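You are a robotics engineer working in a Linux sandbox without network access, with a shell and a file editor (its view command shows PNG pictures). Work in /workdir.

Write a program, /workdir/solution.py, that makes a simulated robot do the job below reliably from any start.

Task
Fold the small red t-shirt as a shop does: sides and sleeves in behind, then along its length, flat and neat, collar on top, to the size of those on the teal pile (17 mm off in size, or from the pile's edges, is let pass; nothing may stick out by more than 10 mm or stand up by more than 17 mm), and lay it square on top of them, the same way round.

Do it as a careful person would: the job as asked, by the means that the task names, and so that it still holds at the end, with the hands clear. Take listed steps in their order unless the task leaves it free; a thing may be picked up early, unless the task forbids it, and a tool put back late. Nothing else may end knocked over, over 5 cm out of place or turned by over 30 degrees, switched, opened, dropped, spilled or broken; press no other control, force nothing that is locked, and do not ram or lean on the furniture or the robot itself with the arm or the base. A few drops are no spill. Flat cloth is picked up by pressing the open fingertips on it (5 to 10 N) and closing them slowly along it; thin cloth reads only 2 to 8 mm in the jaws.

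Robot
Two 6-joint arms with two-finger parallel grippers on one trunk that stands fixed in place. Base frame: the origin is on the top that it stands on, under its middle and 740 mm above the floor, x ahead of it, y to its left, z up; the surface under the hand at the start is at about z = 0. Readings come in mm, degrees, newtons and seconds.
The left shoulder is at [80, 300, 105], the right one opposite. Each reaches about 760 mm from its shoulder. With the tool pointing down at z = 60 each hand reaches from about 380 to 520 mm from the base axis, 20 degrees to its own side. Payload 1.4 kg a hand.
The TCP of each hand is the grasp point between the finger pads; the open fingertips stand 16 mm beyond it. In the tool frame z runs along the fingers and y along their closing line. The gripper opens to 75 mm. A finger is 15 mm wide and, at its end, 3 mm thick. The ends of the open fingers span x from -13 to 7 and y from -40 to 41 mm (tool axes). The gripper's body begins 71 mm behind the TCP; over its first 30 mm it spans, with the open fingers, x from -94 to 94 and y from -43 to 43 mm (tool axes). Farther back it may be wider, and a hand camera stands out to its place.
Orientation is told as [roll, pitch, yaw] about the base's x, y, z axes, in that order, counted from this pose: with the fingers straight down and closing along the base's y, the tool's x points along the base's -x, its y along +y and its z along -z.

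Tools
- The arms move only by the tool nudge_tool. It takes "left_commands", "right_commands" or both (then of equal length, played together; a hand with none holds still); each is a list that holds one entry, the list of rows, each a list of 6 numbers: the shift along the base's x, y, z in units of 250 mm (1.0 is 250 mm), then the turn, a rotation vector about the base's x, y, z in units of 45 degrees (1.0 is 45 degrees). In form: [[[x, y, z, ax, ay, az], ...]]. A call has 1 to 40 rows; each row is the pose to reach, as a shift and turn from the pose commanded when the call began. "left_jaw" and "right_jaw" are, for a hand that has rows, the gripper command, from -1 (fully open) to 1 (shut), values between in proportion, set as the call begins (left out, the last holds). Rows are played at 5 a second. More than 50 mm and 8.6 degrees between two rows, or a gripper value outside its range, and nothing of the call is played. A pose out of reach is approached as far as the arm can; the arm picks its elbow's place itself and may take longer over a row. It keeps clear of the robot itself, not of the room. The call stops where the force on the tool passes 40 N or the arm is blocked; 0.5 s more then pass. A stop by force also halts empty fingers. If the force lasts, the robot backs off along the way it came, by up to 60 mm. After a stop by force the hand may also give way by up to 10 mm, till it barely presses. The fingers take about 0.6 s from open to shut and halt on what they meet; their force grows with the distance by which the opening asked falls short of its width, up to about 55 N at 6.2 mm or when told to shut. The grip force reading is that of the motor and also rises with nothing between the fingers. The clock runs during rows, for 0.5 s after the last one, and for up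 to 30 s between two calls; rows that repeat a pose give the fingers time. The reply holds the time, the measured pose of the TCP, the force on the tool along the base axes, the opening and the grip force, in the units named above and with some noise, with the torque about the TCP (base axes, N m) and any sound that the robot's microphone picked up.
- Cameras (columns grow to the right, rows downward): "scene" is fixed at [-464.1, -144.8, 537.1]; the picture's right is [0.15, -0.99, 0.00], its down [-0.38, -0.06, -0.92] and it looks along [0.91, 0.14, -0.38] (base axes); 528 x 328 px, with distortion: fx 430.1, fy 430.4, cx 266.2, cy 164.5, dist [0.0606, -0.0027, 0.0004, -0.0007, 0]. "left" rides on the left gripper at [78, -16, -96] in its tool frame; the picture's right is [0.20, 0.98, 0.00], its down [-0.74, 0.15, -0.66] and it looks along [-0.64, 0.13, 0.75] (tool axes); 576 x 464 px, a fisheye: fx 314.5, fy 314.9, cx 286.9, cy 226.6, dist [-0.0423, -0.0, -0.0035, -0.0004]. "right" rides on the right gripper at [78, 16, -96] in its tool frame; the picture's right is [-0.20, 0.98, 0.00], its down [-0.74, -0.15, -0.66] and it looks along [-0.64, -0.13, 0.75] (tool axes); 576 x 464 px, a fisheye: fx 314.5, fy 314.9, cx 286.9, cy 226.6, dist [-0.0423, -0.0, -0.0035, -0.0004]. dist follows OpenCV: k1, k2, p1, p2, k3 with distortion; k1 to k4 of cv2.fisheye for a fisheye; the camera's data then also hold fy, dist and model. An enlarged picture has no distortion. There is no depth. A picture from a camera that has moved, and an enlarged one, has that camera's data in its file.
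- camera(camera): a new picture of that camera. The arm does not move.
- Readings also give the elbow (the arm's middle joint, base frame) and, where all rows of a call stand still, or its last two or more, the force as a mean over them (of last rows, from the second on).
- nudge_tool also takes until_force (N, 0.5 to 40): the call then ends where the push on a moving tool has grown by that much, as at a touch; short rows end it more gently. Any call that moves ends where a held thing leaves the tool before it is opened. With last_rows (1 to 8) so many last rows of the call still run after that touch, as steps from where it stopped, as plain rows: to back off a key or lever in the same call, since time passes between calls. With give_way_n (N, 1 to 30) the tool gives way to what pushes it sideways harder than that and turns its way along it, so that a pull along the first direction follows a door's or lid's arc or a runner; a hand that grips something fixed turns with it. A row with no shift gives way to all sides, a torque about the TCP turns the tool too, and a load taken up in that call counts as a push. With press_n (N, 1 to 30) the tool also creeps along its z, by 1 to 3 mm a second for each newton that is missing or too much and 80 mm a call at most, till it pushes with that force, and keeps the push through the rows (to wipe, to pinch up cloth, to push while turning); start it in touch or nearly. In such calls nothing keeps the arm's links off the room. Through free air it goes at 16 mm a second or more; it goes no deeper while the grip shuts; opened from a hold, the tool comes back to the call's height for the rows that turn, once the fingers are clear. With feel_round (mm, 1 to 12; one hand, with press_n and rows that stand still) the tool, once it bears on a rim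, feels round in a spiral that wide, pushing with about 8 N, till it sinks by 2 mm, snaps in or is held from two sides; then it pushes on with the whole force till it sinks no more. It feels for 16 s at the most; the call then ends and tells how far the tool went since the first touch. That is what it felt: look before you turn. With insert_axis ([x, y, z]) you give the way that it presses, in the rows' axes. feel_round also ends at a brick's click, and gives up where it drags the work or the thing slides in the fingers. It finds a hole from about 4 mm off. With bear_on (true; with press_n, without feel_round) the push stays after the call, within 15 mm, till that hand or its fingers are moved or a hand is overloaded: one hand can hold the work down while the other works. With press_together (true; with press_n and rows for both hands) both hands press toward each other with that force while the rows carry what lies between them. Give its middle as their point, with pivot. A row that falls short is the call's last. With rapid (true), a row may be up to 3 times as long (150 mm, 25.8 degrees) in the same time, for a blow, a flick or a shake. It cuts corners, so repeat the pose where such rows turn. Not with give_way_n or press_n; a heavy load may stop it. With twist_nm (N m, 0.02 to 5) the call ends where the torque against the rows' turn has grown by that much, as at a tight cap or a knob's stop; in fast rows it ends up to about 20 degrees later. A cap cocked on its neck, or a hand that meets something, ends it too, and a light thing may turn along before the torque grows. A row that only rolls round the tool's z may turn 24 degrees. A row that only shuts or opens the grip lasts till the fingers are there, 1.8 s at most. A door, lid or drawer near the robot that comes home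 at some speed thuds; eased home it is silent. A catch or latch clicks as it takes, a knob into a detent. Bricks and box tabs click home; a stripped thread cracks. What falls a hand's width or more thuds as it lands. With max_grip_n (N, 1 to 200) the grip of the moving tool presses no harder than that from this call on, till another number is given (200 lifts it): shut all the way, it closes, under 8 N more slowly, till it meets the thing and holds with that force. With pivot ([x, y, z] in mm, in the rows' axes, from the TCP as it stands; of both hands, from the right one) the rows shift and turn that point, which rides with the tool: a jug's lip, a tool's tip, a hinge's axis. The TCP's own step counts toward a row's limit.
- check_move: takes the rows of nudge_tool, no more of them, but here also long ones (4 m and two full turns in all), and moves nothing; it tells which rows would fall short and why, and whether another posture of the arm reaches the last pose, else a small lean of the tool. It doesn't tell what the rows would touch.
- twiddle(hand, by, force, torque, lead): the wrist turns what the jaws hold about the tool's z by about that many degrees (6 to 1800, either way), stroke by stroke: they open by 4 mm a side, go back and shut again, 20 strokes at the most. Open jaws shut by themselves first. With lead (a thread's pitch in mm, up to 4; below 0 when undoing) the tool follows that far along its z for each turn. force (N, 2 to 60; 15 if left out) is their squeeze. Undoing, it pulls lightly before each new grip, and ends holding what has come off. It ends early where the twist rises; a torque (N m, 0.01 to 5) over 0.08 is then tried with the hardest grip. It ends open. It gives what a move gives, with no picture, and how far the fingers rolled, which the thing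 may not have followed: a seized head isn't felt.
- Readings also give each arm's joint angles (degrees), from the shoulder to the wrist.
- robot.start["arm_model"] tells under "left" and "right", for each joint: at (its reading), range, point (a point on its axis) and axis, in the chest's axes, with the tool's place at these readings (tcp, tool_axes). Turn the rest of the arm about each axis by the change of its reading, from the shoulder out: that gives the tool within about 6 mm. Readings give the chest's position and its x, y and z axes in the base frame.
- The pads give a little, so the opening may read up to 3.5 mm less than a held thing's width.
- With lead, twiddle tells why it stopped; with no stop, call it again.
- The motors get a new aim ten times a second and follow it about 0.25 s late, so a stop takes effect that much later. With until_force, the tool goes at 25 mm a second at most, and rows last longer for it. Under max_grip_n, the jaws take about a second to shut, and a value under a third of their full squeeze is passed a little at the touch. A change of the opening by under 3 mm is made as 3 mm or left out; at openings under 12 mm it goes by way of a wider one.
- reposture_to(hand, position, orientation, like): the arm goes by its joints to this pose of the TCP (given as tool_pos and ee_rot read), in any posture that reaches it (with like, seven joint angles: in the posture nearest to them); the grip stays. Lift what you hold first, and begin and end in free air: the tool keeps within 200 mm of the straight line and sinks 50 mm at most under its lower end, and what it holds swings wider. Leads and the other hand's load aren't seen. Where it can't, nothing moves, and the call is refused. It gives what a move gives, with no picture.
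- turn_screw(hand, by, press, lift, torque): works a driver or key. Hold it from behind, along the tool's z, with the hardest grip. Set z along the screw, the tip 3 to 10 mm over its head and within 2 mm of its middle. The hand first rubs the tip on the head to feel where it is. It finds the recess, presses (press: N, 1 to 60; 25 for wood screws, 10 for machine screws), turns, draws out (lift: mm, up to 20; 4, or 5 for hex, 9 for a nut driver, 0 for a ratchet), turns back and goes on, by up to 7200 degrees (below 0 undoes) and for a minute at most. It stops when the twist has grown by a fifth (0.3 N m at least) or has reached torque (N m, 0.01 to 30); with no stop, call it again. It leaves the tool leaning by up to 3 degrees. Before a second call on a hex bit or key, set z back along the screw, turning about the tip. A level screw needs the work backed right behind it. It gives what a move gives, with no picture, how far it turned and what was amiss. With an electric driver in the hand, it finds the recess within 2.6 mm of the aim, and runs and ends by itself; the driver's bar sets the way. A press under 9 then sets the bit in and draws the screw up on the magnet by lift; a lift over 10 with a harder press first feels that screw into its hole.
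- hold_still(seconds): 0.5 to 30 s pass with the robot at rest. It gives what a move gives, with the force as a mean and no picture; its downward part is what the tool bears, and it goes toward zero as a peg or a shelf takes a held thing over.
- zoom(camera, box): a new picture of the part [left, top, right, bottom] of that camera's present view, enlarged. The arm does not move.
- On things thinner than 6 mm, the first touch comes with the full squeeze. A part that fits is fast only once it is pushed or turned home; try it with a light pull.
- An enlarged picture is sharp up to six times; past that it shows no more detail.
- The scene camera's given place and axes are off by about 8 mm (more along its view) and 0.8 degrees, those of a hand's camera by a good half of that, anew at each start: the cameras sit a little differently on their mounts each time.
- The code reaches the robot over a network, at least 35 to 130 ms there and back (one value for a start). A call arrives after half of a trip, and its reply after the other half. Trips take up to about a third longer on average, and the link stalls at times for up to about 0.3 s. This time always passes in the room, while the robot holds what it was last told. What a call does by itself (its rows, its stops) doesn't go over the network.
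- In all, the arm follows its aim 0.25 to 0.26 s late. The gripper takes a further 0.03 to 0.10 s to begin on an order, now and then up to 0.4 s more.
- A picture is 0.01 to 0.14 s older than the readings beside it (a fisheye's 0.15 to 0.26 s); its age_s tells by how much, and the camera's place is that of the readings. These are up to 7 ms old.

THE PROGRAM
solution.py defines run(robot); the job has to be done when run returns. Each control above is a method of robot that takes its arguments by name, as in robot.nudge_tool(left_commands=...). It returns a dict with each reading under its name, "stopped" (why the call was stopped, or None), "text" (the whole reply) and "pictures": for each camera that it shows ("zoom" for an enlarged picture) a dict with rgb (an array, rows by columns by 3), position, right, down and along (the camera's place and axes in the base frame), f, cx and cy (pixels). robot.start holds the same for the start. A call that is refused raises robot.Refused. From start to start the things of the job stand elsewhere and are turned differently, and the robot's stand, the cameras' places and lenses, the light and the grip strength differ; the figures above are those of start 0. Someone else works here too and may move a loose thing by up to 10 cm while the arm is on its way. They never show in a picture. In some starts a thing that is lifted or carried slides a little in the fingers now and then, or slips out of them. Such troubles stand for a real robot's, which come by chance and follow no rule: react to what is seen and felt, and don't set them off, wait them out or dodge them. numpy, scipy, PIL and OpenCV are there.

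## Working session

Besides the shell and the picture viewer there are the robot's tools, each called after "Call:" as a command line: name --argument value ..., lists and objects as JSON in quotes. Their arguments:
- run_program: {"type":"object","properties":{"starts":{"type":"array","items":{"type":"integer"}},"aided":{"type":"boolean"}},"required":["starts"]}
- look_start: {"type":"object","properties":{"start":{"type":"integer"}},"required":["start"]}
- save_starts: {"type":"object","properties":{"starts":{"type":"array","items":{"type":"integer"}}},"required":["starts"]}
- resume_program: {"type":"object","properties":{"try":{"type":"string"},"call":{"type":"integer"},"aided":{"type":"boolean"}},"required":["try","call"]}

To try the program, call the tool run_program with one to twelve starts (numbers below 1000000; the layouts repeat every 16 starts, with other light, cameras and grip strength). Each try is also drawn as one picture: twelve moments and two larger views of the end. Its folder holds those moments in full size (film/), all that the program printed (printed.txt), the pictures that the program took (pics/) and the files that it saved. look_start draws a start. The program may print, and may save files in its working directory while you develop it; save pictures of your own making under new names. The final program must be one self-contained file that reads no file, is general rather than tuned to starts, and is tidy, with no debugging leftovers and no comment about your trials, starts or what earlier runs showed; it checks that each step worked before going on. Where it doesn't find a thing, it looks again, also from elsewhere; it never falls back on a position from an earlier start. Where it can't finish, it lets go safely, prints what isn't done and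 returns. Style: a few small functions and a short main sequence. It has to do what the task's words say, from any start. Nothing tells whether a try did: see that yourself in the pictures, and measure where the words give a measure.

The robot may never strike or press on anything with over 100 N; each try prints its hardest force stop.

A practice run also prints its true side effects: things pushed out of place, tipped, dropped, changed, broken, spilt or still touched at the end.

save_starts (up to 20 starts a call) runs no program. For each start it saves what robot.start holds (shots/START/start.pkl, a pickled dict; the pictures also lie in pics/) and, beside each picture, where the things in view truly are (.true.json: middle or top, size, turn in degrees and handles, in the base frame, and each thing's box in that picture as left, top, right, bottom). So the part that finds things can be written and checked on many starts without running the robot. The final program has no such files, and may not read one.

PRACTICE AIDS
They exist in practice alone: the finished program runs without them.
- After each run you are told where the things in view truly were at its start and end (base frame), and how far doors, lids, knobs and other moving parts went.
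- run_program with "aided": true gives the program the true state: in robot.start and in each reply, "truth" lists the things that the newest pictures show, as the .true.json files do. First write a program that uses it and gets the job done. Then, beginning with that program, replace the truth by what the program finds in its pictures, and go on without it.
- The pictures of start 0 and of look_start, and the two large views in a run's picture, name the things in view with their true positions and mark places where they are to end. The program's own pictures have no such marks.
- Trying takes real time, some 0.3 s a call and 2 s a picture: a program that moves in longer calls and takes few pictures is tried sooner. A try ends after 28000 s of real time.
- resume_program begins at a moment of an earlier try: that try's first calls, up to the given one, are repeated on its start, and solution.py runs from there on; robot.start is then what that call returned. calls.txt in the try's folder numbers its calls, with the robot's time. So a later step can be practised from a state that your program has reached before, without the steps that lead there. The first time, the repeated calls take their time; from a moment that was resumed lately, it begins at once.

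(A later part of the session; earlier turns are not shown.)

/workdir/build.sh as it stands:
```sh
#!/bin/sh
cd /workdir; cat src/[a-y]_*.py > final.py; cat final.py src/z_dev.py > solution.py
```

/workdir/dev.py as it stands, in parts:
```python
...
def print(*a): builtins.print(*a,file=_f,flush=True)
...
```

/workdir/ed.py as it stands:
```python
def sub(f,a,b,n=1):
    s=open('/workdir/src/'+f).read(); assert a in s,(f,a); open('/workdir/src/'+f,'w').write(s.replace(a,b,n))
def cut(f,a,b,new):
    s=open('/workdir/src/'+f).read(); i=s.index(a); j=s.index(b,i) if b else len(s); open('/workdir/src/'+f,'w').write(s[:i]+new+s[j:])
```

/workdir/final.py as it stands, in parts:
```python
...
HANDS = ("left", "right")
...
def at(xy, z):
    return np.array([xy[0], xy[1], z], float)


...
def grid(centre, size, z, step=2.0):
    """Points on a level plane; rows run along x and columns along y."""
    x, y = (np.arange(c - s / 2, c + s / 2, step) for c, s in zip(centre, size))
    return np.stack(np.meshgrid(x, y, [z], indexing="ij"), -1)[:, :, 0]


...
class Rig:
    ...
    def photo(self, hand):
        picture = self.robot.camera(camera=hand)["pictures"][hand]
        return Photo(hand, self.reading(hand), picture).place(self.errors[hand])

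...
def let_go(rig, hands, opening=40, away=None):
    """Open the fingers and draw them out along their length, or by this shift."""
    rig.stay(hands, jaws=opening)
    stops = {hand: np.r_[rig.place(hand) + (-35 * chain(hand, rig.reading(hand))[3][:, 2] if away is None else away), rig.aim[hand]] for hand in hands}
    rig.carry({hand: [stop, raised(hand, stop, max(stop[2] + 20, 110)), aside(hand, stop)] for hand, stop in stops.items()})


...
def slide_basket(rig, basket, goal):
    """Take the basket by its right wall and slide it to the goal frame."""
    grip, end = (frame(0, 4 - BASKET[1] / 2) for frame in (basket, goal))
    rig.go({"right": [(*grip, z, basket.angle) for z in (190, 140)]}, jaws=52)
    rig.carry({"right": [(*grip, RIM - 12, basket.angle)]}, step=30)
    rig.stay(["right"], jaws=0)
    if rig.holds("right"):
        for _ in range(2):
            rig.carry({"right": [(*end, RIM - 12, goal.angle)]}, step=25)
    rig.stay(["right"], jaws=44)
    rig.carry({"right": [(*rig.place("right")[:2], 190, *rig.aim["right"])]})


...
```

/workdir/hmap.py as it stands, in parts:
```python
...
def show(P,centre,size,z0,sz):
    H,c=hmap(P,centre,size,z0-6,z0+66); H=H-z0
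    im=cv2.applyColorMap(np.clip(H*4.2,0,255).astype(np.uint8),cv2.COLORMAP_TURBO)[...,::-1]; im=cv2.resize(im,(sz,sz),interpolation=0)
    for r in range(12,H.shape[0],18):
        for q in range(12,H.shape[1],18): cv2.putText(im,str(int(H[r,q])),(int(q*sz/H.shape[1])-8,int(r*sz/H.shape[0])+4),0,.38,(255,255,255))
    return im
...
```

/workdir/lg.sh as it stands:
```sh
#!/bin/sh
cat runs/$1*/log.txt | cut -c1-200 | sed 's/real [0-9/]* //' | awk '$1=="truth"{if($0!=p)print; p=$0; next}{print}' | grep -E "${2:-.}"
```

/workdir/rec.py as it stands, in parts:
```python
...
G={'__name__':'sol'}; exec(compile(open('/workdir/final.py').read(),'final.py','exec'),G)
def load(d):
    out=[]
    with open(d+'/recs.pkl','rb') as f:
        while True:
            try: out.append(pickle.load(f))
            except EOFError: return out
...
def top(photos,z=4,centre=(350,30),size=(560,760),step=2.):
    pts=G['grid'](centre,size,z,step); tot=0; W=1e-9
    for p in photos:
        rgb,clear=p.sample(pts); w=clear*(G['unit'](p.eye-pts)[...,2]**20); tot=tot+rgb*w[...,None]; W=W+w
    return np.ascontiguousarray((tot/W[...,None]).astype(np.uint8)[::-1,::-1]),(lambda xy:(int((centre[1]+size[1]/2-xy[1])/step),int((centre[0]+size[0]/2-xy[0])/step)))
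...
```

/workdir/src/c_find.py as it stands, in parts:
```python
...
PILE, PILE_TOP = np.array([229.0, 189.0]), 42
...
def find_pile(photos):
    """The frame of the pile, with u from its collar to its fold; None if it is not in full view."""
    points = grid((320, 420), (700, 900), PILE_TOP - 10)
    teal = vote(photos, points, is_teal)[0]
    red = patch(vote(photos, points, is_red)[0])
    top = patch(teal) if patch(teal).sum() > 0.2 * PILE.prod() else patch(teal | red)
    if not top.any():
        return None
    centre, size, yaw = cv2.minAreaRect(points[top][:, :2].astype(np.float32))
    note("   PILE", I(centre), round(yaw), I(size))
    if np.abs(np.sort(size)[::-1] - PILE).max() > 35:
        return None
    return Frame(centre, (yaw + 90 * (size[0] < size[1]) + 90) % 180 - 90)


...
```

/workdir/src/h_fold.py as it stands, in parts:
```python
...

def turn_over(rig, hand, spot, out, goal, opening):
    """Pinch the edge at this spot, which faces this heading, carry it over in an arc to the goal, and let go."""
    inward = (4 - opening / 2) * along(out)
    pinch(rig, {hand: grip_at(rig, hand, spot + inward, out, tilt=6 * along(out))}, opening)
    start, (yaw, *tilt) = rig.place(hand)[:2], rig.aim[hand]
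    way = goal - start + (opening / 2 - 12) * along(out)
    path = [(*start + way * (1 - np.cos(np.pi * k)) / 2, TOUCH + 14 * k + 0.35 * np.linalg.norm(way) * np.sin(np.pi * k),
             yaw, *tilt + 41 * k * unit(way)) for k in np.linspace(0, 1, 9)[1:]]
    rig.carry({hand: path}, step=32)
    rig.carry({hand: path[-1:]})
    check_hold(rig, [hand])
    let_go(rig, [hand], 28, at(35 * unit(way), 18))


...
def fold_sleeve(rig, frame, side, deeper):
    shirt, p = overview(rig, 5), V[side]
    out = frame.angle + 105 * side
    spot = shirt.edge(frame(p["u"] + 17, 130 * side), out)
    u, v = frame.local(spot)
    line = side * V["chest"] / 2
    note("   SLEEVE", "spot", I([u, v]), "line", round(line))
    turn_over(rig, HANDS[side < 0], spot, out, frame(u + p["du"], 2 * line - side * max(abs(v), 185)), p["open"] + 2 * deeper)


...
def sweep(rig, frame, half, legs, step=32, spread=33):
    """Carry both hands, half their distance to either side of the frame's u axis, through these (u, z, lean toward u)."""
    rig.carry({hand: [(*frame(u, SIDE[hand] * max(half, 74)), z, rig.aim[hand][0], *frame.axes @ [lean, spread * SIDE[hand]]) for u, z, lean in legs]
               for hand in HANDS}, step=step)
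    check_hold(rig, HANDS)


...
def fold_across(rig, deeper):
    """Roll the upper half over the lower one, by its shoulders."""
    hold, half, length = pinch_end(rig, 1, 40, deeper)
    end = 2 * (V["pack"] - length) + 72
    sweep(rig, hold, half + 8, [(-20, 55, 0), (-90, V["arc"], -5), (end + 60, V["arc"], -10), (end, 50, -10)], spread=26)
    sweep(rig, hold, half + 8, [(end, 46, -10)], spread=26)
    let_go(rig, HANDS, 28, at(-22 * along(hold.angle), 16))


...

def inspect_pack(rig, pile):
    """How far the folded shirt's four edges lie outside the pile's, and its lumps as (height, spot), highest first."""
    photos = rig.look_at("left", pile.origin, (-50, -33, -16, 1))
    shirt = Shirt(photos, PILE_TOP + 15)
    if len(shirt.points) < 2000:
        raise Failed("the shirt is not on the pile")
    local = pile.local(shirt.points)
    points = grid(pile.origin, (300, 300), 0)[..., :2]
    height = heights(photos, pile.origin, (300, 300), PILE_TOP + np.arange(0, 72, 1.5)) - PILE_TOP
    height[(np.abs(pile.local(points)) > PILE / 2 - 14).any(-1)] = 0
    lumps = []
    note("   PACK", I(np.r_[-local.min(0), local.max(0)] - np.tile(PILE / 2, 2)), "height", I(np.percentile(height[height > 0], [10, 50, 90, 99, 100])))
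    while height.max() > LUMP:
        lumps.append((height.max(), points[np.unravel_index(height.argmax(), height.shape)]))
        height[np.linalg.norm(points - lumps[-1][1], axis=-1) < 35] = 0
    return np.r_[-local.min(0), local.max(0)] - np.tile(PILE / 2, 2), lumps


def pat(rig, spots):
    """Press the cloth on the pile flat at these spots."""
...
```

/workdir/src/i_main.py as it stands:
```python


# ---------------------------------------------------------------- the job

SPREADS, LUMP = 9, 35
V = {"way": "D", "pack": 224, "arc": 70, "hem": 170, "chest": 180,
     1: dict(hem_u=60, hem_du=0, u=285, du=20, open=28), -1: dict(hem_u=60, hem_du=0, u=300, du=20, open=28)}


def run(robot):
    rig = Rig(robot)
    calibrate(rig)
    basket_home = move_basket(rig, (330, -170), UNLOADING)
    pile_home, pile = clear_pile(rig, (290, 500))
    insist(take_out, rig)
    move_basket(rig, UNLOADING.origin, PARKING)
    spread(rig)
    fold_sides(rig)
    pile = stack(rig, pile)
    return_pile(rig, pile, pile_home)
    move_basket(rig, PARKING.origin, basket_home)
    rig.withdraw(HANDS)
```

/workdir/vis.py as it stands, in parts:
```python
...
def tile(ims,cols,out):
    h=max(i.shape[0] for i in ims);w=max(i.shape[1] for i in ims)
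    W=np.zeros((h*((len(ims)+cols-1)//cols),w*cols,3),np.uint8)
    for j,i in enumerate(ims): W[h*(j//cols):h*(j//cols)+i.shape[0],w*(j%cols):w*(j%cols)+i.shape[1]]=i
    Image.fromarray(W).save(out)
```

```bash
cd /workdir; grep -v "truth" runs/030_start35/log.txt | cut -c1-210 | awk '/draw_in/{f=1} f' | head -90; python3 story.py 030 'draw_in|fold_across|stack' 300 35
```

```text
#64 t=413 real 5/471 fold_sides/insist/draw_in/pinch_end/overview n=15 | l 316,148,410 -48,28,59 F0,2,1 w74.9 g0 | r 316,-147,414 47,27,-58 F1,0,2 w75.0 g0 
   STRIP 434,190 366,14 3 edges 77,-77 84,-84 87,-88 93,-93 90,-88 85,-88
#67 t=420 real 7/484 fold_sides/insist/draw_in/pinch_end/pinch/pinch n=25 | l 152,77,72 9,-26,-93 F0,-1,3 w30.2 g0 | r 158,-69,75 -10,-24,97 F1,1,2 w30.1 g0 
#68 t=421 real 3/487 fold_sides/insist/draw_in/pinch_end/pinch/pinch n=2 | l 150,81,32 8,-25,-93 F1,-4,1 w30.2 g0 | r 156,-75,30 -10,-24,97 F0,1,2 w30.1 g0 
#69 t=422 real 11/498 fold_sides/insist/draw_in/pinch_end/pinch/pinch/press n=4 | l 150,78,23 8,-25,-93 F0,0,4 w30.2 g0 | r 157,-72,21 -10,-24,97 F-1,0,4 w30.1 g0 
#70 t=424 real 10/509 fold_sides/insist/draw_in/pinch_end/pinch/pinch/press n=4 | l 150,78,23 8,-25,-93 F-2,4,7 w30.2 g0 | r 157,-72,21 -10,-24,97 F-1,-4,8 w30.1 g0 
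#71 t=426 real 19/527 fold_sides/insist/draw_in/pinch_end/pinch/pinch n=1 | l 154,68,21 10,-27,-94 F-1,3,8 w1.8 g51 | r 162,-60,20 -11,-26,98 F0,-2,7 w1.9 g51 
#74 t=428 real 11/545 fold_sides/insist/draw_in/sweep n=4 | l 112,75,24 1,-25,-92 F3,-2,1 w1.8 g51 | r 113,-75,23 -6,-24,97 F1,1,0 w1.9 g51 
#77 t=429 real 8/560 fold_sides/insist/draw_in/let_go/let_go n=1 | l 111,77,23 1,-25,-92 F0,1,1 w29.8 g0 | r 111,-78,21 -5,-23,96 F1,1,1 w29.9 g0 
#78 t=431 real 8/569 fold_sides/insist/draw_in/let_go/let_go n=8 | l 215,159,166 1,-25,-92 F-2,0,-3 w29.8 g0 | r 215,-161,167 -4,-22,96 F-3,-1,-3 w29.9 g0 
#79 t=437 real 7/576 search/look_at/withdraw n=26 | r 356,-335,415 48,28,-97 F0,2,-4 w29.9 g0 
#80 t=446 real 10/586 search/look_at n=39 | l -28,583,408 -48,28,-164 F1,0,-2 w74.6 g0 
#82 t=448 real 2/591 search/look_at n=5 | l 90,598,408 -47,28,174 F1,0,0 w74.6 g0 
#84 t=450 real 3/596 search/look_at n=6 | l 217,556,410 -48,29,148 F0,0,-2 w74.6 g0 
   PILE 371,454 80 185,217
#86 t=454 real 3/603 stack/insist/fold_across/pinch_end/overview n=13 | l 318,145,413 -48,28,58 F0,1,1 w74.6 g0 | r 315,-148,414 48,29,-59 F0,-1,2 w74.9 g0 
   STRIP 432,194 321,8 2 edges 78,-78 82,-82 86,-88 96,-95 93,-93 83,-85
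#89 t=460 real 8/616 stack/insist/fold_across/pinch_end/pinch/pinch n=26 | l 525,85,70 6,-29,-100 F-10,3,-4 w39.5 g0 | r 516,-58,76 -2,23,-82 F6,2,2 w39.8 g0 
#90 t=462 real 3/620 stack/insist/fold_across/pinch_end/pinch/pinch n=2 | l 521,91,29 2,-27,-98 F8,-3,2 w39.5 g0 | r 519,-67,30 -4,23,-84 F6,2,1 w39.8 g0 
#91 t=463 real 10/630 stack/insist/fold_across/pinch_end/pinch/pinch/press n=4 | l 522,88,19 2,-27,-98 F0,1,1 w39.5 g0 | r 518,-65,20 -4,23,-84 F1,-1,0 w39.8 g0 
#92 t=464 real 11/641 stack/insist/fold_across/pinch_end/pinch/pinch/press n=4 | l 521,84,15 2,-27,-98 F-2,2,3 w39.5 g0 | r 517,-61,15 -4,23,-84 F3,-1,3 w40.0 g1 
#93 t=466 real 10/651 stack/insist/fold_across/pinch_end/pinch/pinch/press n=4 | l 522,83,15 2,-27,-98 F-8,4,1 w39.7 g0 | r 517,-57,15 -3,24,-84 F1,-2,6 w40.0 g0 
#94 t=469 real 30/681 stack/insist/fold_across/pinch_end/pinch/pinch n=1 | l 524,76,15 4,-28,-98 F0,2,6 w1.9 g51 | r 516,-50,16 -3,25,-84 F0,-2,6 w3.0 g51 
#97 t=473 real 34/723 stack/insist/fold_across/sweep n=16 | l 175,71,29 14,-25,-100 F1,-1,1 w1.9 g51 | r 181,-67,29 26,11,-50 F3,2,2 w2.9 g51 
#98 t=474 real 11/734 stack/insist/fold_across/sweep n=1 | l 168,76,42 14,-25,-100 F2,-2,-1 w1.9 g51 | r 173,-76,39 24,12,-48 F0,1,-1 w2.9 g50 
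#101 t=475 real 13/757 stack/insist/fold_across/let_go/let_go n=1 | l 169,77,43 15,-25,-100 F0,-1,-1 w28.0 g0 | r 172,-76,39 24,12,-48 F0,0,-2 w27.8 g0 
#102 t=477 real 10/767 stack/insist/fold_across/let_go/let_go n=7 | l 216,156,171 16,-24,-100 F-1,1,0 w28.0 g0 | r 218,-157,168 17,19,-69 F-2,1,-2 w27.8 g0 
#103 t=483 real 5/773 stack/overview n=23 | l 319,150,408 -48,27,58 F-1,-1,-3 w74.9 g0 | r 316,-148,413 48,28,-58 F0,2,-1 w74.7 g0 
   GOAL 401,13,4
#106 t=485 real 2/781 stack/search/look_at/withdraw n=5 | r 355,-337,412 48,28,-97 F0,0,0 w74.7 g0 
#107 t=489 real 6/787 stack/search/look_at n=18 | l 42,596,412 -47,29,-177 F-1,0,3 w74.9 g0 
#109 t=491 real 2/791 stack/search/look_at n=5 | l 166,583,408 -47,28,159 F-1,1,1 w74.9 g0 
#111 t=493 real 2/796 stack/search/look_at n=6 | l 274,507,409 -48,28,133 F0,2,1 w74.9 g0 
   PILE 371,452 80 182,220
#113 t=497 real 5/804 stack/move_pile/push_pile n=14 | l 386,579,103 -12,1,75 F-3,-4,-2 w74.9 g0 
#114 t=499 real 2/806 stack/move_pile/push_pile n=5 | l 383,567,19 -5,11,75 F-1,0,3 w74.9 g0 
#115 t=501 real 4/811 stack/move_pile/push_pile n=8 | l 382,451,16 -2,16,81 F3,4,2 w74.9 g0 
#116 t=503 real 5/816 stack/move_pile/push_pile n=7 | l 384,334,17 -1,18,87 F-2,-1,0 w74.9 g0 
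#117 t=505 real 3/819 stack/move_pile/push_pile n=6 | l 386,367,191 -14,14,84 F-2,-2,-3 w74.9 g0 
#118 t=508 real 4/823 stack/move_pile/search/look_at n=13 | l 225,550,410 -48,27,145 F0,0,0 w74.9 g0 
#120 t=510 real 2/827 stack/move_pile/search/look_at n=5 | l 314,455,411 -48,28,121 F0,1,1 w74.9 g0 
#122 t=512 real 2/833 stack/move_pile/search/look_at n=6 | l 357,331,411 -48,28,96 F0,1,2 w74.9 g0 
   PILE 392,227 5 217,185
#124 t=519 real 10/846 stack/move_pile/push_pile n=28 | l 381,358,102 3,-17,-88 F1,1,1 w74.9 g0 
#125 t=520 real 2/848 stack/move_pile/push_pile n=5 | l 385,341,18 2,-17,-88 F0,2,2 w74.9 g0 
#126 t=522 real 5/853 stack/move_pile/push_pile n=7 | l 389,229,20 2,-16,-88 F-5,3,0 w74.9 g0 
#127 t=524 real 5/857 stack/move_pile/push_pile n=7 | l 397,116,20 2,-18,-90 F-2,2,3 w74.9 g0 
#128 t=526 real 3/860 stack/move_pile/push_pile n=6 | l 394,142,184 4,-20,-91 F-6,2,-5 w74.9 g0 
#129 t=533 real 7/868 stack/move_pile/search/look_at n=30 | l 326,440,412 -47,28,116 F1,1,0 w74.9 g0 
#131 t=535 real 2/872 stack/move_pile/search/look_at n=5 | l 360,311,410 -47,28,92 F-1,0,-1 w74.9 g0 
#133 t=537 real 2/876 stack/move_pile/search/look_at n=6 | l 335,186,409 -48,28,66 F-1,0,-2 w74.9 g0 
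   PILE 410,28 5 219,133
#135 t=541 real 4/883 stack/move_pile/search/look_at n=13 | l 197,565,408 -47,28,152 F1,0,0 w74.9 g0 
#137 t=542 real 1/887 stack/move_pile/search/look_at n=5 | l 293,488,408 -48,28,128 F-1,1,0 w74.9 g0 
#139 t=544 real 2/892 stack/move_pile/search/look_at n=5 | l 349,372,410 -48,28,104 F0,2,3 w74.9 g0 
#141 t=546 real 1/896 stack/move_pile/search/look_at n=5 | l 355,248,409 -47,28,80 F0,0,0 w74.9 g0 
#143 t=548 real 2/900 stack/move_pile/search/look_at n=5 | l 309,137,409 -48,28,56 F2,0,2 w74.9 g0 
#145 t=549 real 1/904 stack/move_pile/search/look_at n=3 | l 297,118,408 -48,28,52 F-2,0,-2 w74.9 g0 
   PILE 120,31 0 244,122
EXC Failed('find_pile sees nothing') ['run:1191', 'run:1143', 'stack:1088', 'move_pile:773', 'search:579']
```

View /workdir/v/a.png

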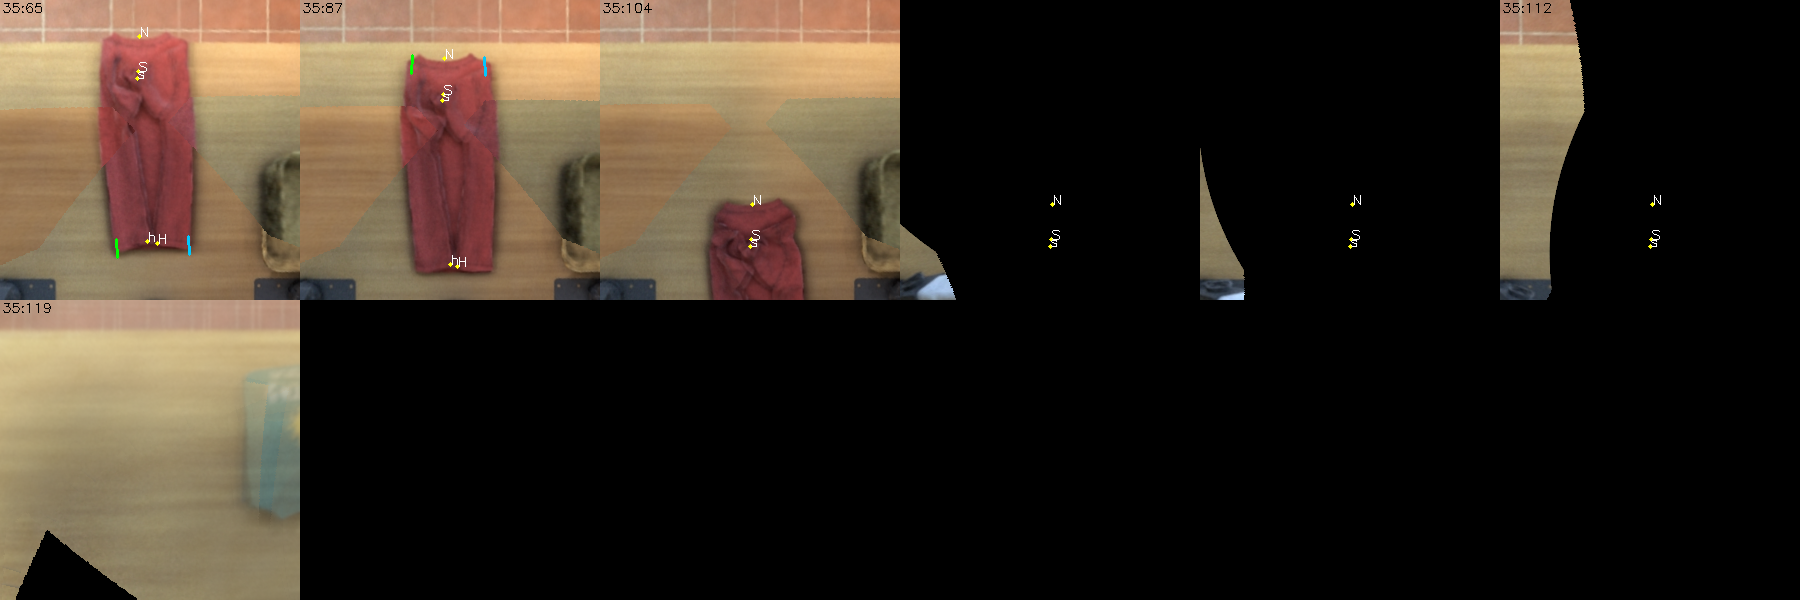

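```bash
cd /workdir; cat sh.py | head -40; ls runs/030_start35/film | head -20; tail -3 runs/030_start35/calls.txt | cut -c1-200; grep -n "" runs/030_start35/calls.txt | sed -n '255,270p' | cut -c1-120
```

```text
"""sh.py RUN [size]: top views + height maps of each overview, scene pics and close-ups"""
from hmap import *
import re
def views(d,sz,pat='.',z0=0,w=340):
    R=load(d); ims=[]
    for i,r in enumerate(R):
        if not re.search(pat,r.get('where','')) or 'where' not in r: continue
        if 'pic' in r and r['hand']=='left' and i+1<len(R) and 'pic' in R[i+1] and R[i+1]['hand']=='right' and 'calib' not in r['where']:
            P=[photo(r),photo(R[i+1])]; S=G['Shirt'](P,20)
            if not len(S.points): continue
            c=(S.points.min(0)+S.points.max(0))/2; W=max(w,np.ptp(S.points,axis=0).max()+40)
            t=next((x for x in (r['truth'] or []) if 'red' in x['name']),None); z=t['centre'][2] if t else 20
            im,px=top(P,z+4,c,(W,W),W/sz); marks(im,px,t); cv2.putText(im,f"{d.split('/')[1]}:{r['n']} top {t and t['top_z']}",(2,12),0,.45,(0,0,0)); ims.append(im)
            if 'h' in O and W==w: ims.append(show(P,c,(W,W),42*(z>42),sz))
        elif 'scene' in r and 's' in O: im=scene(r); ims.append(cv2.resize(im[:,100:428],(sz,sz)))
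        elif 'close' in r and 'c' in O: ims.append(cv2.resize(cv2.imdecode(r['close'],1)[30:430,88:488],(sz,sz)))
    return ims
O=os.environ.get('O','h')
if __name__=='__main__':
    sz=int(sys.argv[1]); ims=[]
    for a in sys.argv[2:]:
        for d in sorted(glob.glob(f'runs/{a}*')): ims+=views(d,sz,os.environ.get('P','.'))[int(os.environ.get('K',0)):]
    vis.tile(ims,min(len(ims),1800//sz),'v/a.png')
00_315s.png
01_334s.png
02_352s.png
03_371s.png
04_392s.png
05_413s.png
06_437s.png
07_460s.png
08_485s.png
09_512s.png
10_541s.png
11_549s.png
325 547.9 s camera
326 549.1 s nudge_tool
327 549.2 s camera
255:255 427.6 s nudge_tool
256:256 427.8 s camera
257:257 427.9 s camera
258:258 428.9 s nudge_tool
259:259 431.2 s nudge_tool
260:260 437.1 s nudge_tool
261:261 445.8 s nudge_tool
262:262 445.9 s camera
263:263 447.6 s nudge_tool
264:264 447.7 s camera
265:265 449.6 s nudge_tool
266:266 449.7 s camera
267:267 453.5 s nudge_tool
268:268 453.6 s camera
269:269 453.8 s camera
270:270 460.4 s nudge_tool
```

View /workdir/runs/030_start35/film.png

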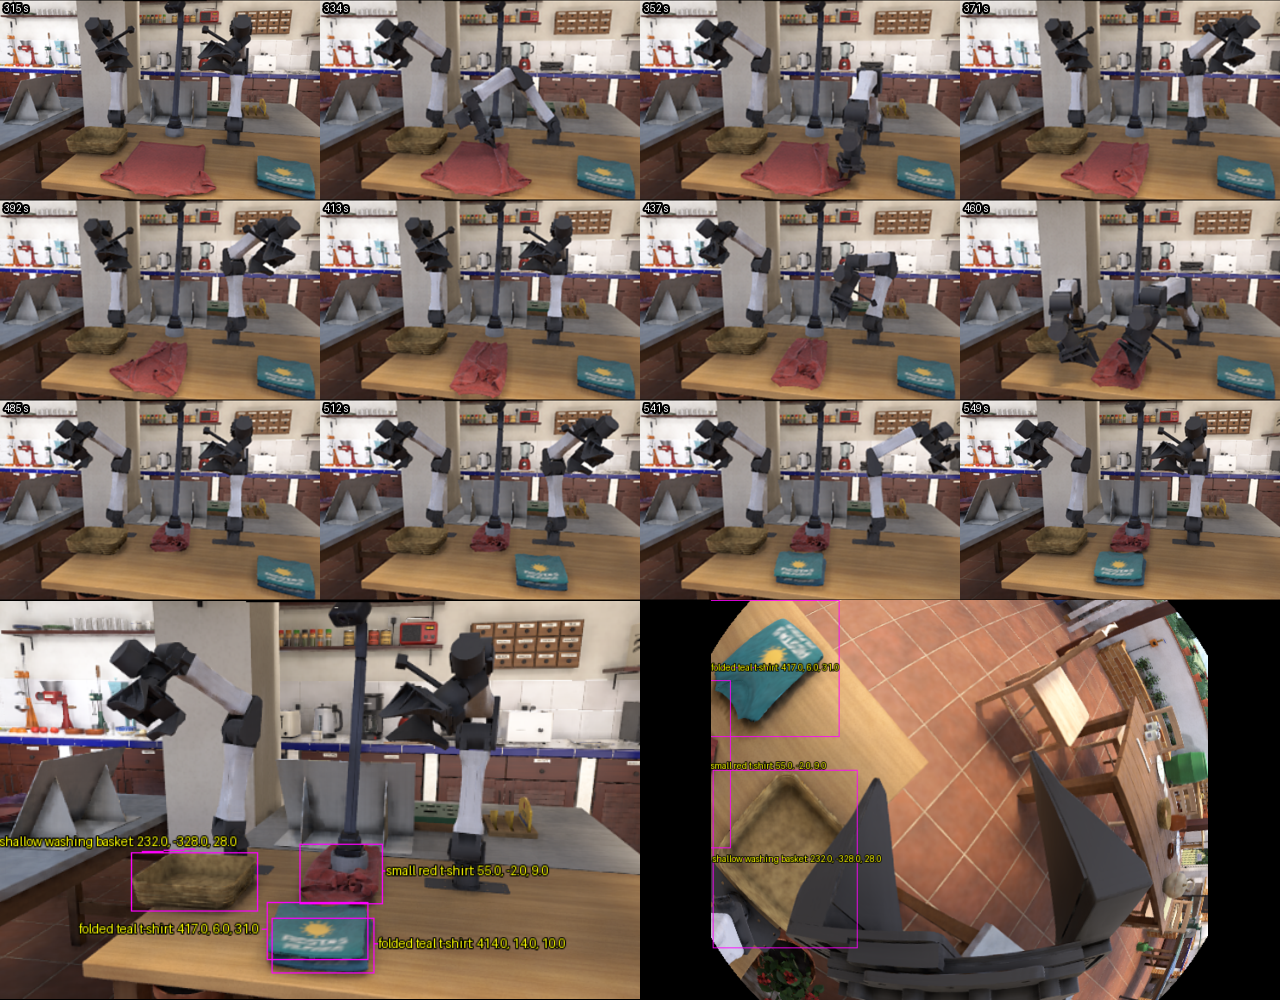

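```bash
cd /workdir; python3 st.py 440 'draw_in|fold_across' 030_start35; grep truth runs/030_start35/log.txt | uniq | awk '{print $NF}' | tr '\n' ' '
```

```text
25.0 25.0 27.0 27.0 27.0 41.0 39.0 39.0 39.0 39.0 39.0 29.0 39.0 39.0 39.0 39.0 43.0 45.0 41.0 
```

View /workdir/v/a.png

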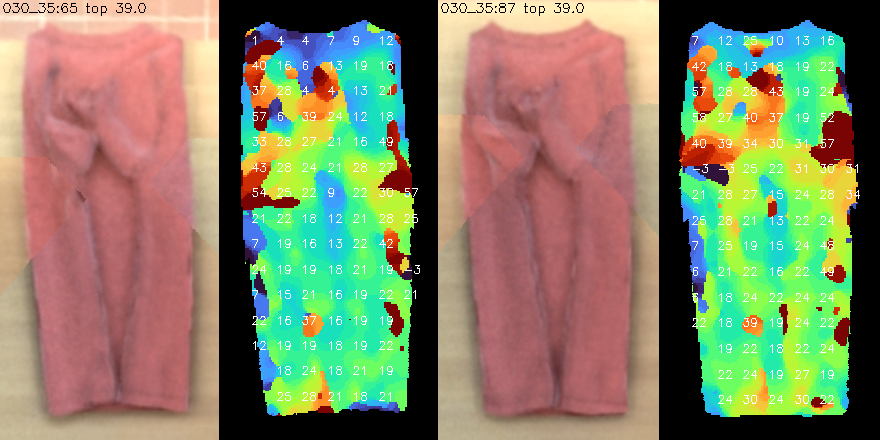

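```bash
cd /workdir; O=c P='fold_sleeve|fold_corner|draw_in/pinch_end/overview' python3 sh.py 360 030_start35
```

```text
(no output)
```

View /workdir/v/a.png

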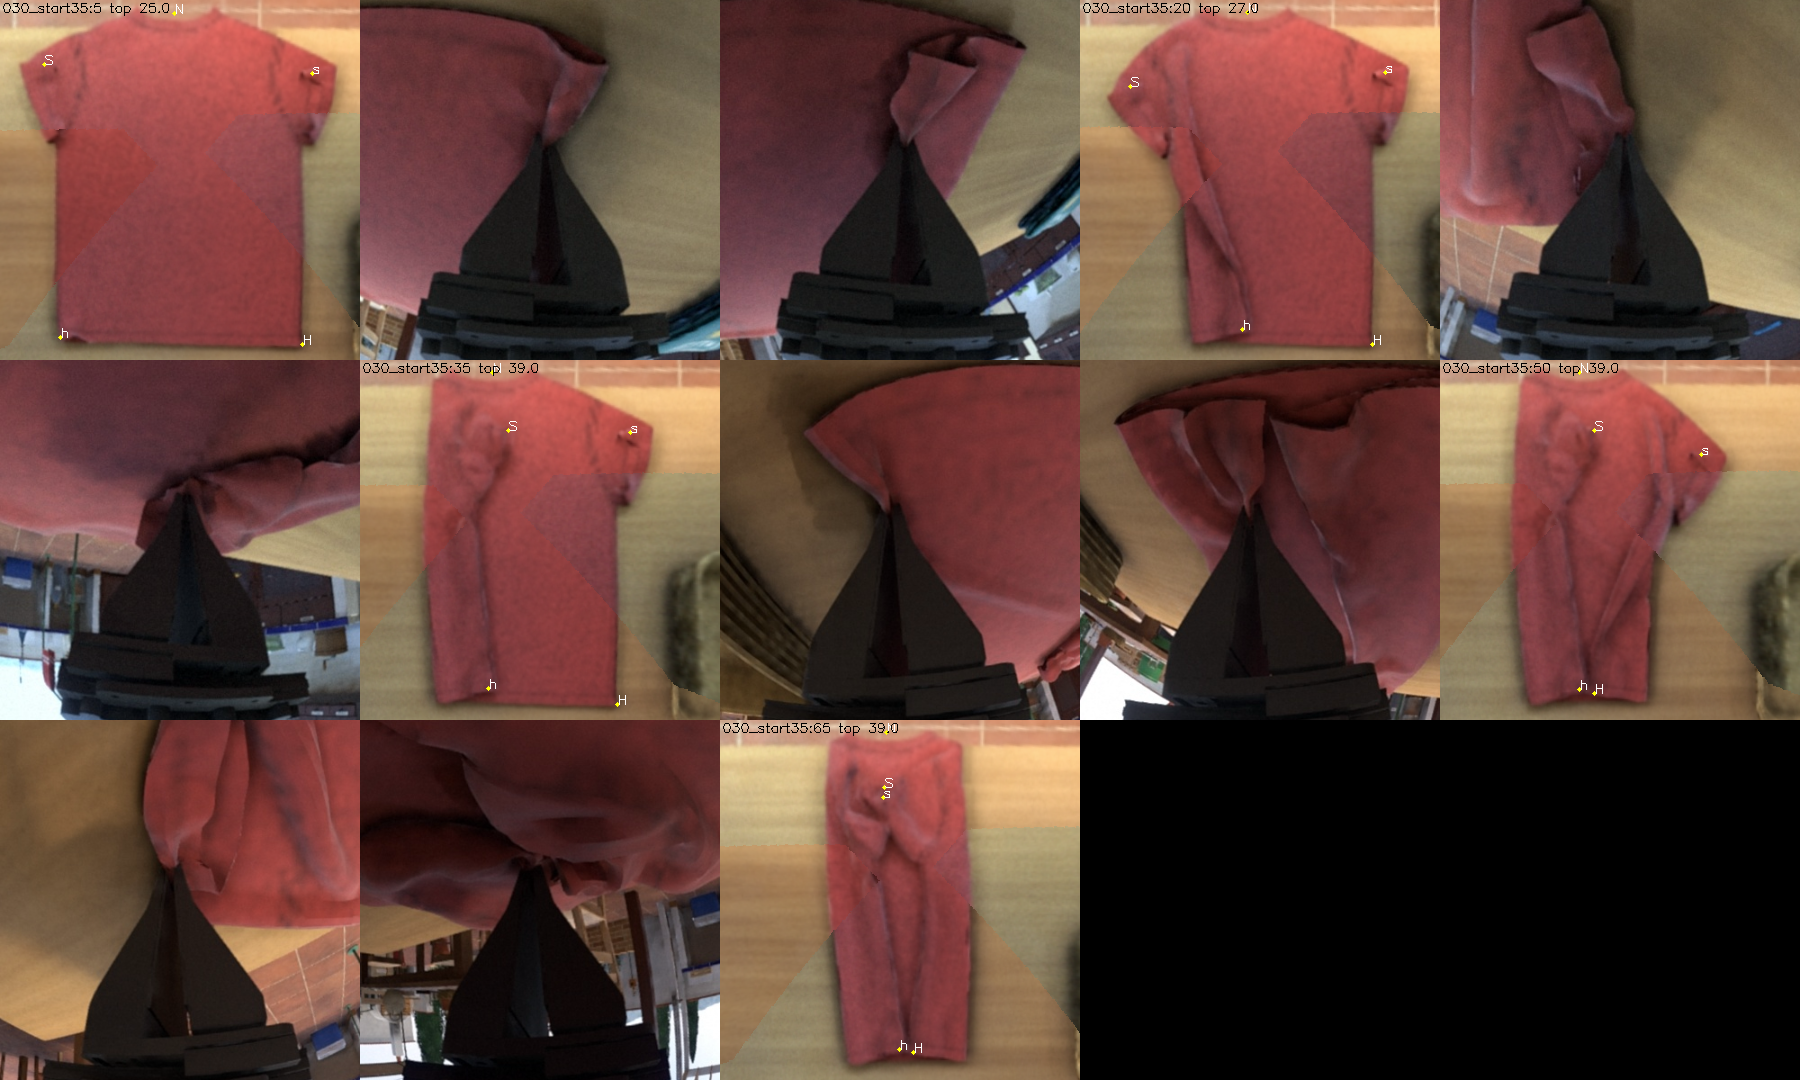

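```bash
cd /workdir; cat > /tmp/e1.py <<'EOF'
from ed import *
sub("h_fold.py", "def turn_over(rig, hand, spot, out, goal, opening):", "def turn_over(rig, hand, spot, out, goal, opening, height=14):")
sub("h_fold.py", "TOUCH + 14 * k + 0.35", "TOUCH + height * k + 0.35")
sub("h_fold.py", '''p["open"] + 2 * deeper)''', '''p["open"] + 2 * deeper, 22 - 8 * side)''')
cut("h_fold.py", '''    sweep(rig, hold, half + 8, [(-20, 55, 0)''', '''    let_go(rig, HANDS, 28, at(-22''', '''    for legs in [(-8, 70, 0), (-45, 135, -5)], [(-110, V["arc"], -10)], [(-210, V["arc"] - 20, -10)], [(end + 50, 95, -10)], [(end, 58, -10)], [(end, 50, -10)]:
        sweep(rig, hold, half + 8, legs, spread=26)
''')
sub("i_main.py", '"arc": 70', '"arc": 165')
sub("c_find.py", "points = grid((320, 420), (700, 900), PILE_TOP - 10)", "points = grid((320, 320), (700, 1100), PILE_TOP - 10)")
sub("h_fold.py", '''    inspect_pack(rig, pile)
    return pile''', '''    for _ in range(2):
        pat(rig, [spot for _, spot in inspect_pack(rig, pile)[1][:6]] or [pile.origin])
    inspect_pack(rig, pile)
    return pile''')
EOF
PYTHONPATH=. python3 /tmp/e1.py; ./build.sh
```

```text
(no output)
```

Call:
resume_program --try "027_start35" --call 181 --aided true

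```text
start 35: the program ran to its end; ended at 488 s after 114 calls; force stops 0; side effects: none; picture: runs/031_start35/film.png
truly, at the start (base frame, mm): small red t-shirt middle [306.0, -200.0, 43.0], its own corners (two of the hem, then the upper outer ends) [[335.0, -179.0, 8.0], [305.0, -231.0, 7.0], [299.0, -295.0, 7.0], [285.0, -138.0, 7.0]], the middle of its top edge [290.0, -229.0, 59.0], 17% lying open; shallow washing basket middle [306.0, -211.0, 28.0], turned 70.0 degrees; folded teal t-shirt middle [376.0, 454.0, 31.0], turned 78.0 degrees; folded teal t-shirt middle [379.0, 466.0, 10.0], turned 76.0 degrees
truly, at the end (base frame, mm): small red t-shirt middle [245.0, -2.0, 15.0], its own corners (two of the hem, then the upper outer ends) [[138.0, -5.0, 15.0], [137.0, 11.0, 10.0], [236.0, -26.0, 10.0], [262.0, -64.0, 16.0]], the middle of its top edge [160.0, 10.0, 17.0], 26% lying open; shallow washing basket middle [232.0, -328.0, 28.0], turned 91.0 degrees
EXC Failed('the folded shirt leaves no room for the pile')
```

```bash
cd /workdir; ./lg.sh 031 'STRIP|GOAL|PACK|PILE|EXC|MISSED'; O=sc P='fold_across|stack/overview|draw_onto' python3 sh.py 300 031_start35
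```

```text
   STRIP 436,189 363,6 -1 edges 76,-79 84,-86 93,-87 94,-94 85,-87 80,-84
   PILE 370,454 81 183,218
   STRIP 433,192 322,1 0 edges 74,-76 82,-82 86,-86 97,-95 91,-91 81,-83
   GOAL 488,-9,-2
EXC Failed('the folded shirt leaves no room for the pile') ['run:1193', 'run:1145', 'stack:1087']
```

View /workdir/v/a.png

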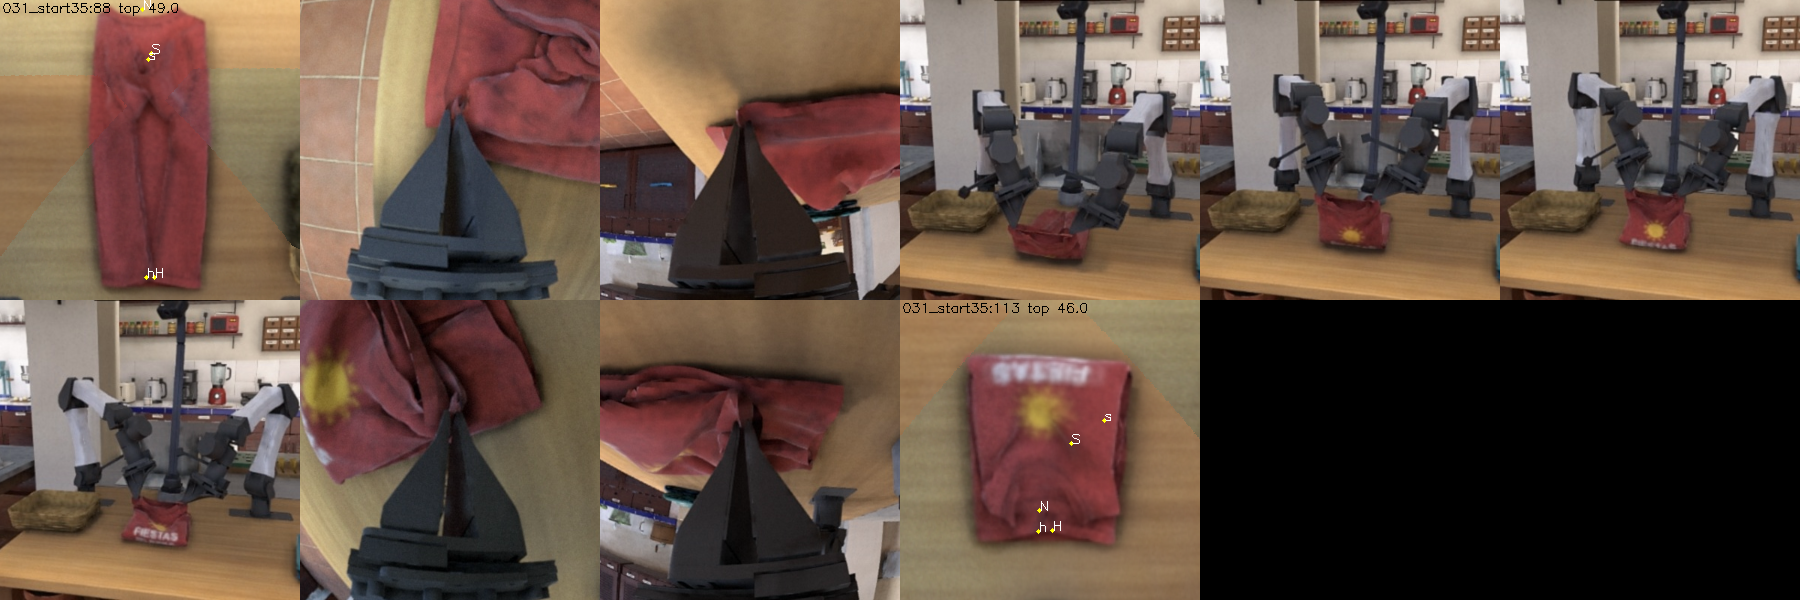

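```bash
cd /workdir; cat hmap.py | head -30; cat > m1.py <<'EOF'
from hmap import *
d=sys.argv[1]; R=load(d); ims=[]
for i,r in enumerate(R):
    if 'pic' in r and r['hand']=='left' and i+1<len(R) and 'pic' in R[i+1] and R[i+1]['hand']=='right' and r['where'].endswith(sys.argv[2]):
        P=[photo(r),photo(R[i+1])]
        for z in (4,12,20,30):
            S=G['Shirt'](P,z); print(z,S.points.min(0),S.points.max(0))
        c=(S.points.min(0)+S.points.max(0))/2
        for p in P: ims.append(top([p],28,c,(300,300),.5)[0])
        ims.append(show(P,c,(300,300),0,600))
vis.tile(ims,3,'v/a.png')
EOF
python3 m1.py runs/031_start35 stack/overview; grep -E "fold_across/(sweep|let_go)" runs/031_start35/log.txt | cut -c1-200
```

```text
from rec import *
def hmap(P,centre,size,z0=0,z1=70,step=2.,win=4):
    zs=np.arange(z0,z1,1.5); C=[]
    for z in zs:
        pts=G['grid'](centre,size,z,step); F=[]
        for p in P:
            rgb,cl=p.sample(pts); g=np.log(rgb.sum(-1)+20); g=cv2.GaussianBlur(g,(0,0),.5)-cv2.GaussianBlur(g,(0,0),2.5)
            g=g/np.sqrt(cv2.GaussianBlur(g*g,(0,0),2)+2e-5); F.append(g*cl)
        s=sum(F[i]*F[j] for i in range(len(F)) for j in range(i))
        C.append(cv2.GaussianBlur(s,(0,0),win))
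    C=np.array(C); return zs[C.argmax(0)][::-1,::-1],C.max(0)[::-1,::-1]
def show(P,centre,size,z0,sz):
    H,c=hmap(P,centre,size,z0-6,z0+66); H=H-z0
    im=cv2.applyColorMap(np.clip(H*4.2,0,255).astype(np.uint8),cv2.COLORMAP_TURBO)[...,::-1]; im=cv2.resize(im,(sz,sz),interpolation=0)
    for r in range(12,H.shape[0],18):
        for q in range(12,H.shape[1],18): cv2.putText(im,str(int(H[r,q])),(int(q*sz/H.shape[1])-8,int(r*sz/H.shape[0])+4),0,.38,(255,255,255))
    return im
if __name__=='__main__':
    ims=[]
    for s,n,c,w in ((21,131,(340,10),480),(21,152,(440,10),320)):
        R=[r for r in load(f'runs/017_start{s}') if 'pic' in r and r['n'] in (n,n+1)]; P=[photo(r) for r in R]
        ims+=[top(P,15,c,(w,w),w/450)[0],show(P,c,(w,w),0,450)]
    vis.tile(ims,4,'v/a.png')
4 [118. -92.] [338. 102.]
12 [120. -92.] [336.  90.]
20 [122. -94.] [336.  90.]
30 [124. -94.] [334.  92.]
#98 t=472 real 17/848 stack/insist/fold_across/sweep n=6 | l 473,73,104 -9,23,80 F5,-2,0 w4.2 g14 | r 474,-74,105 -8,-23,99 F6,2,2 w2.6 g50 
#100 t=473 real 12/862 stack/insist/fold_across/sweep n=4 | l 413,70,166 -18,23,74 F4,-1,2 w4.2 g14 | r 412,-76,167 -16,-22,101 F4,2,2 w2.6 g51 
#102 t=475 real 15/880 stack/insist/fold_across/sweep n=4 | l 314,70,145 -21,20,65 F4,-1,2 w4.2 g14 | r 313,-77,147 -16,-23,100 F3,1,3 w2.6 g50 
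#104 t=477 real 21/904 stack/insist/fold_across/sweep n=4 | l 226,72,97 -25,16,54 F1,-3,2 w4.2 g14 | r 228,-78,98 -16,-24,101 F2,2,1 w2.6 g52 
#106 t=478 real 15/922 stack/insist/fold_across/sweep n=3 | l 178,69,58 -26,13,46 F2,-1,1 w4.2 g13 | r 179,-78,58 -16,-24,100 F2,4,1 w2.6 g51 
#107 t=479 real 13/935 stack/insist/fold_across/sweep n=1 | l 175,69,51 -27,13,46 F2,1,1 w4.2 g13 | r 176,-77,52 -17,-24,101 F1,0,2 w2.6 g51 
#110 t=480 real 16/958 stack/insist/fold_across/let_go/let_go n=1 | l 175,70,51 -26,13,46 F0,-1,1 w28.2 g0 | r 176,-78,50 -16,-24,101 F0,0,1 w27.5 g0 
#111 t=482 real 15/973 stack/insist/fold_across/let_go/let_go n=7 | l 217,158,163 -19,20,67 F-1,0,-3 w28.2 g0 | r 219,-159,165 -16,-22,100 F0,0,-3 w27.5 g0 
```

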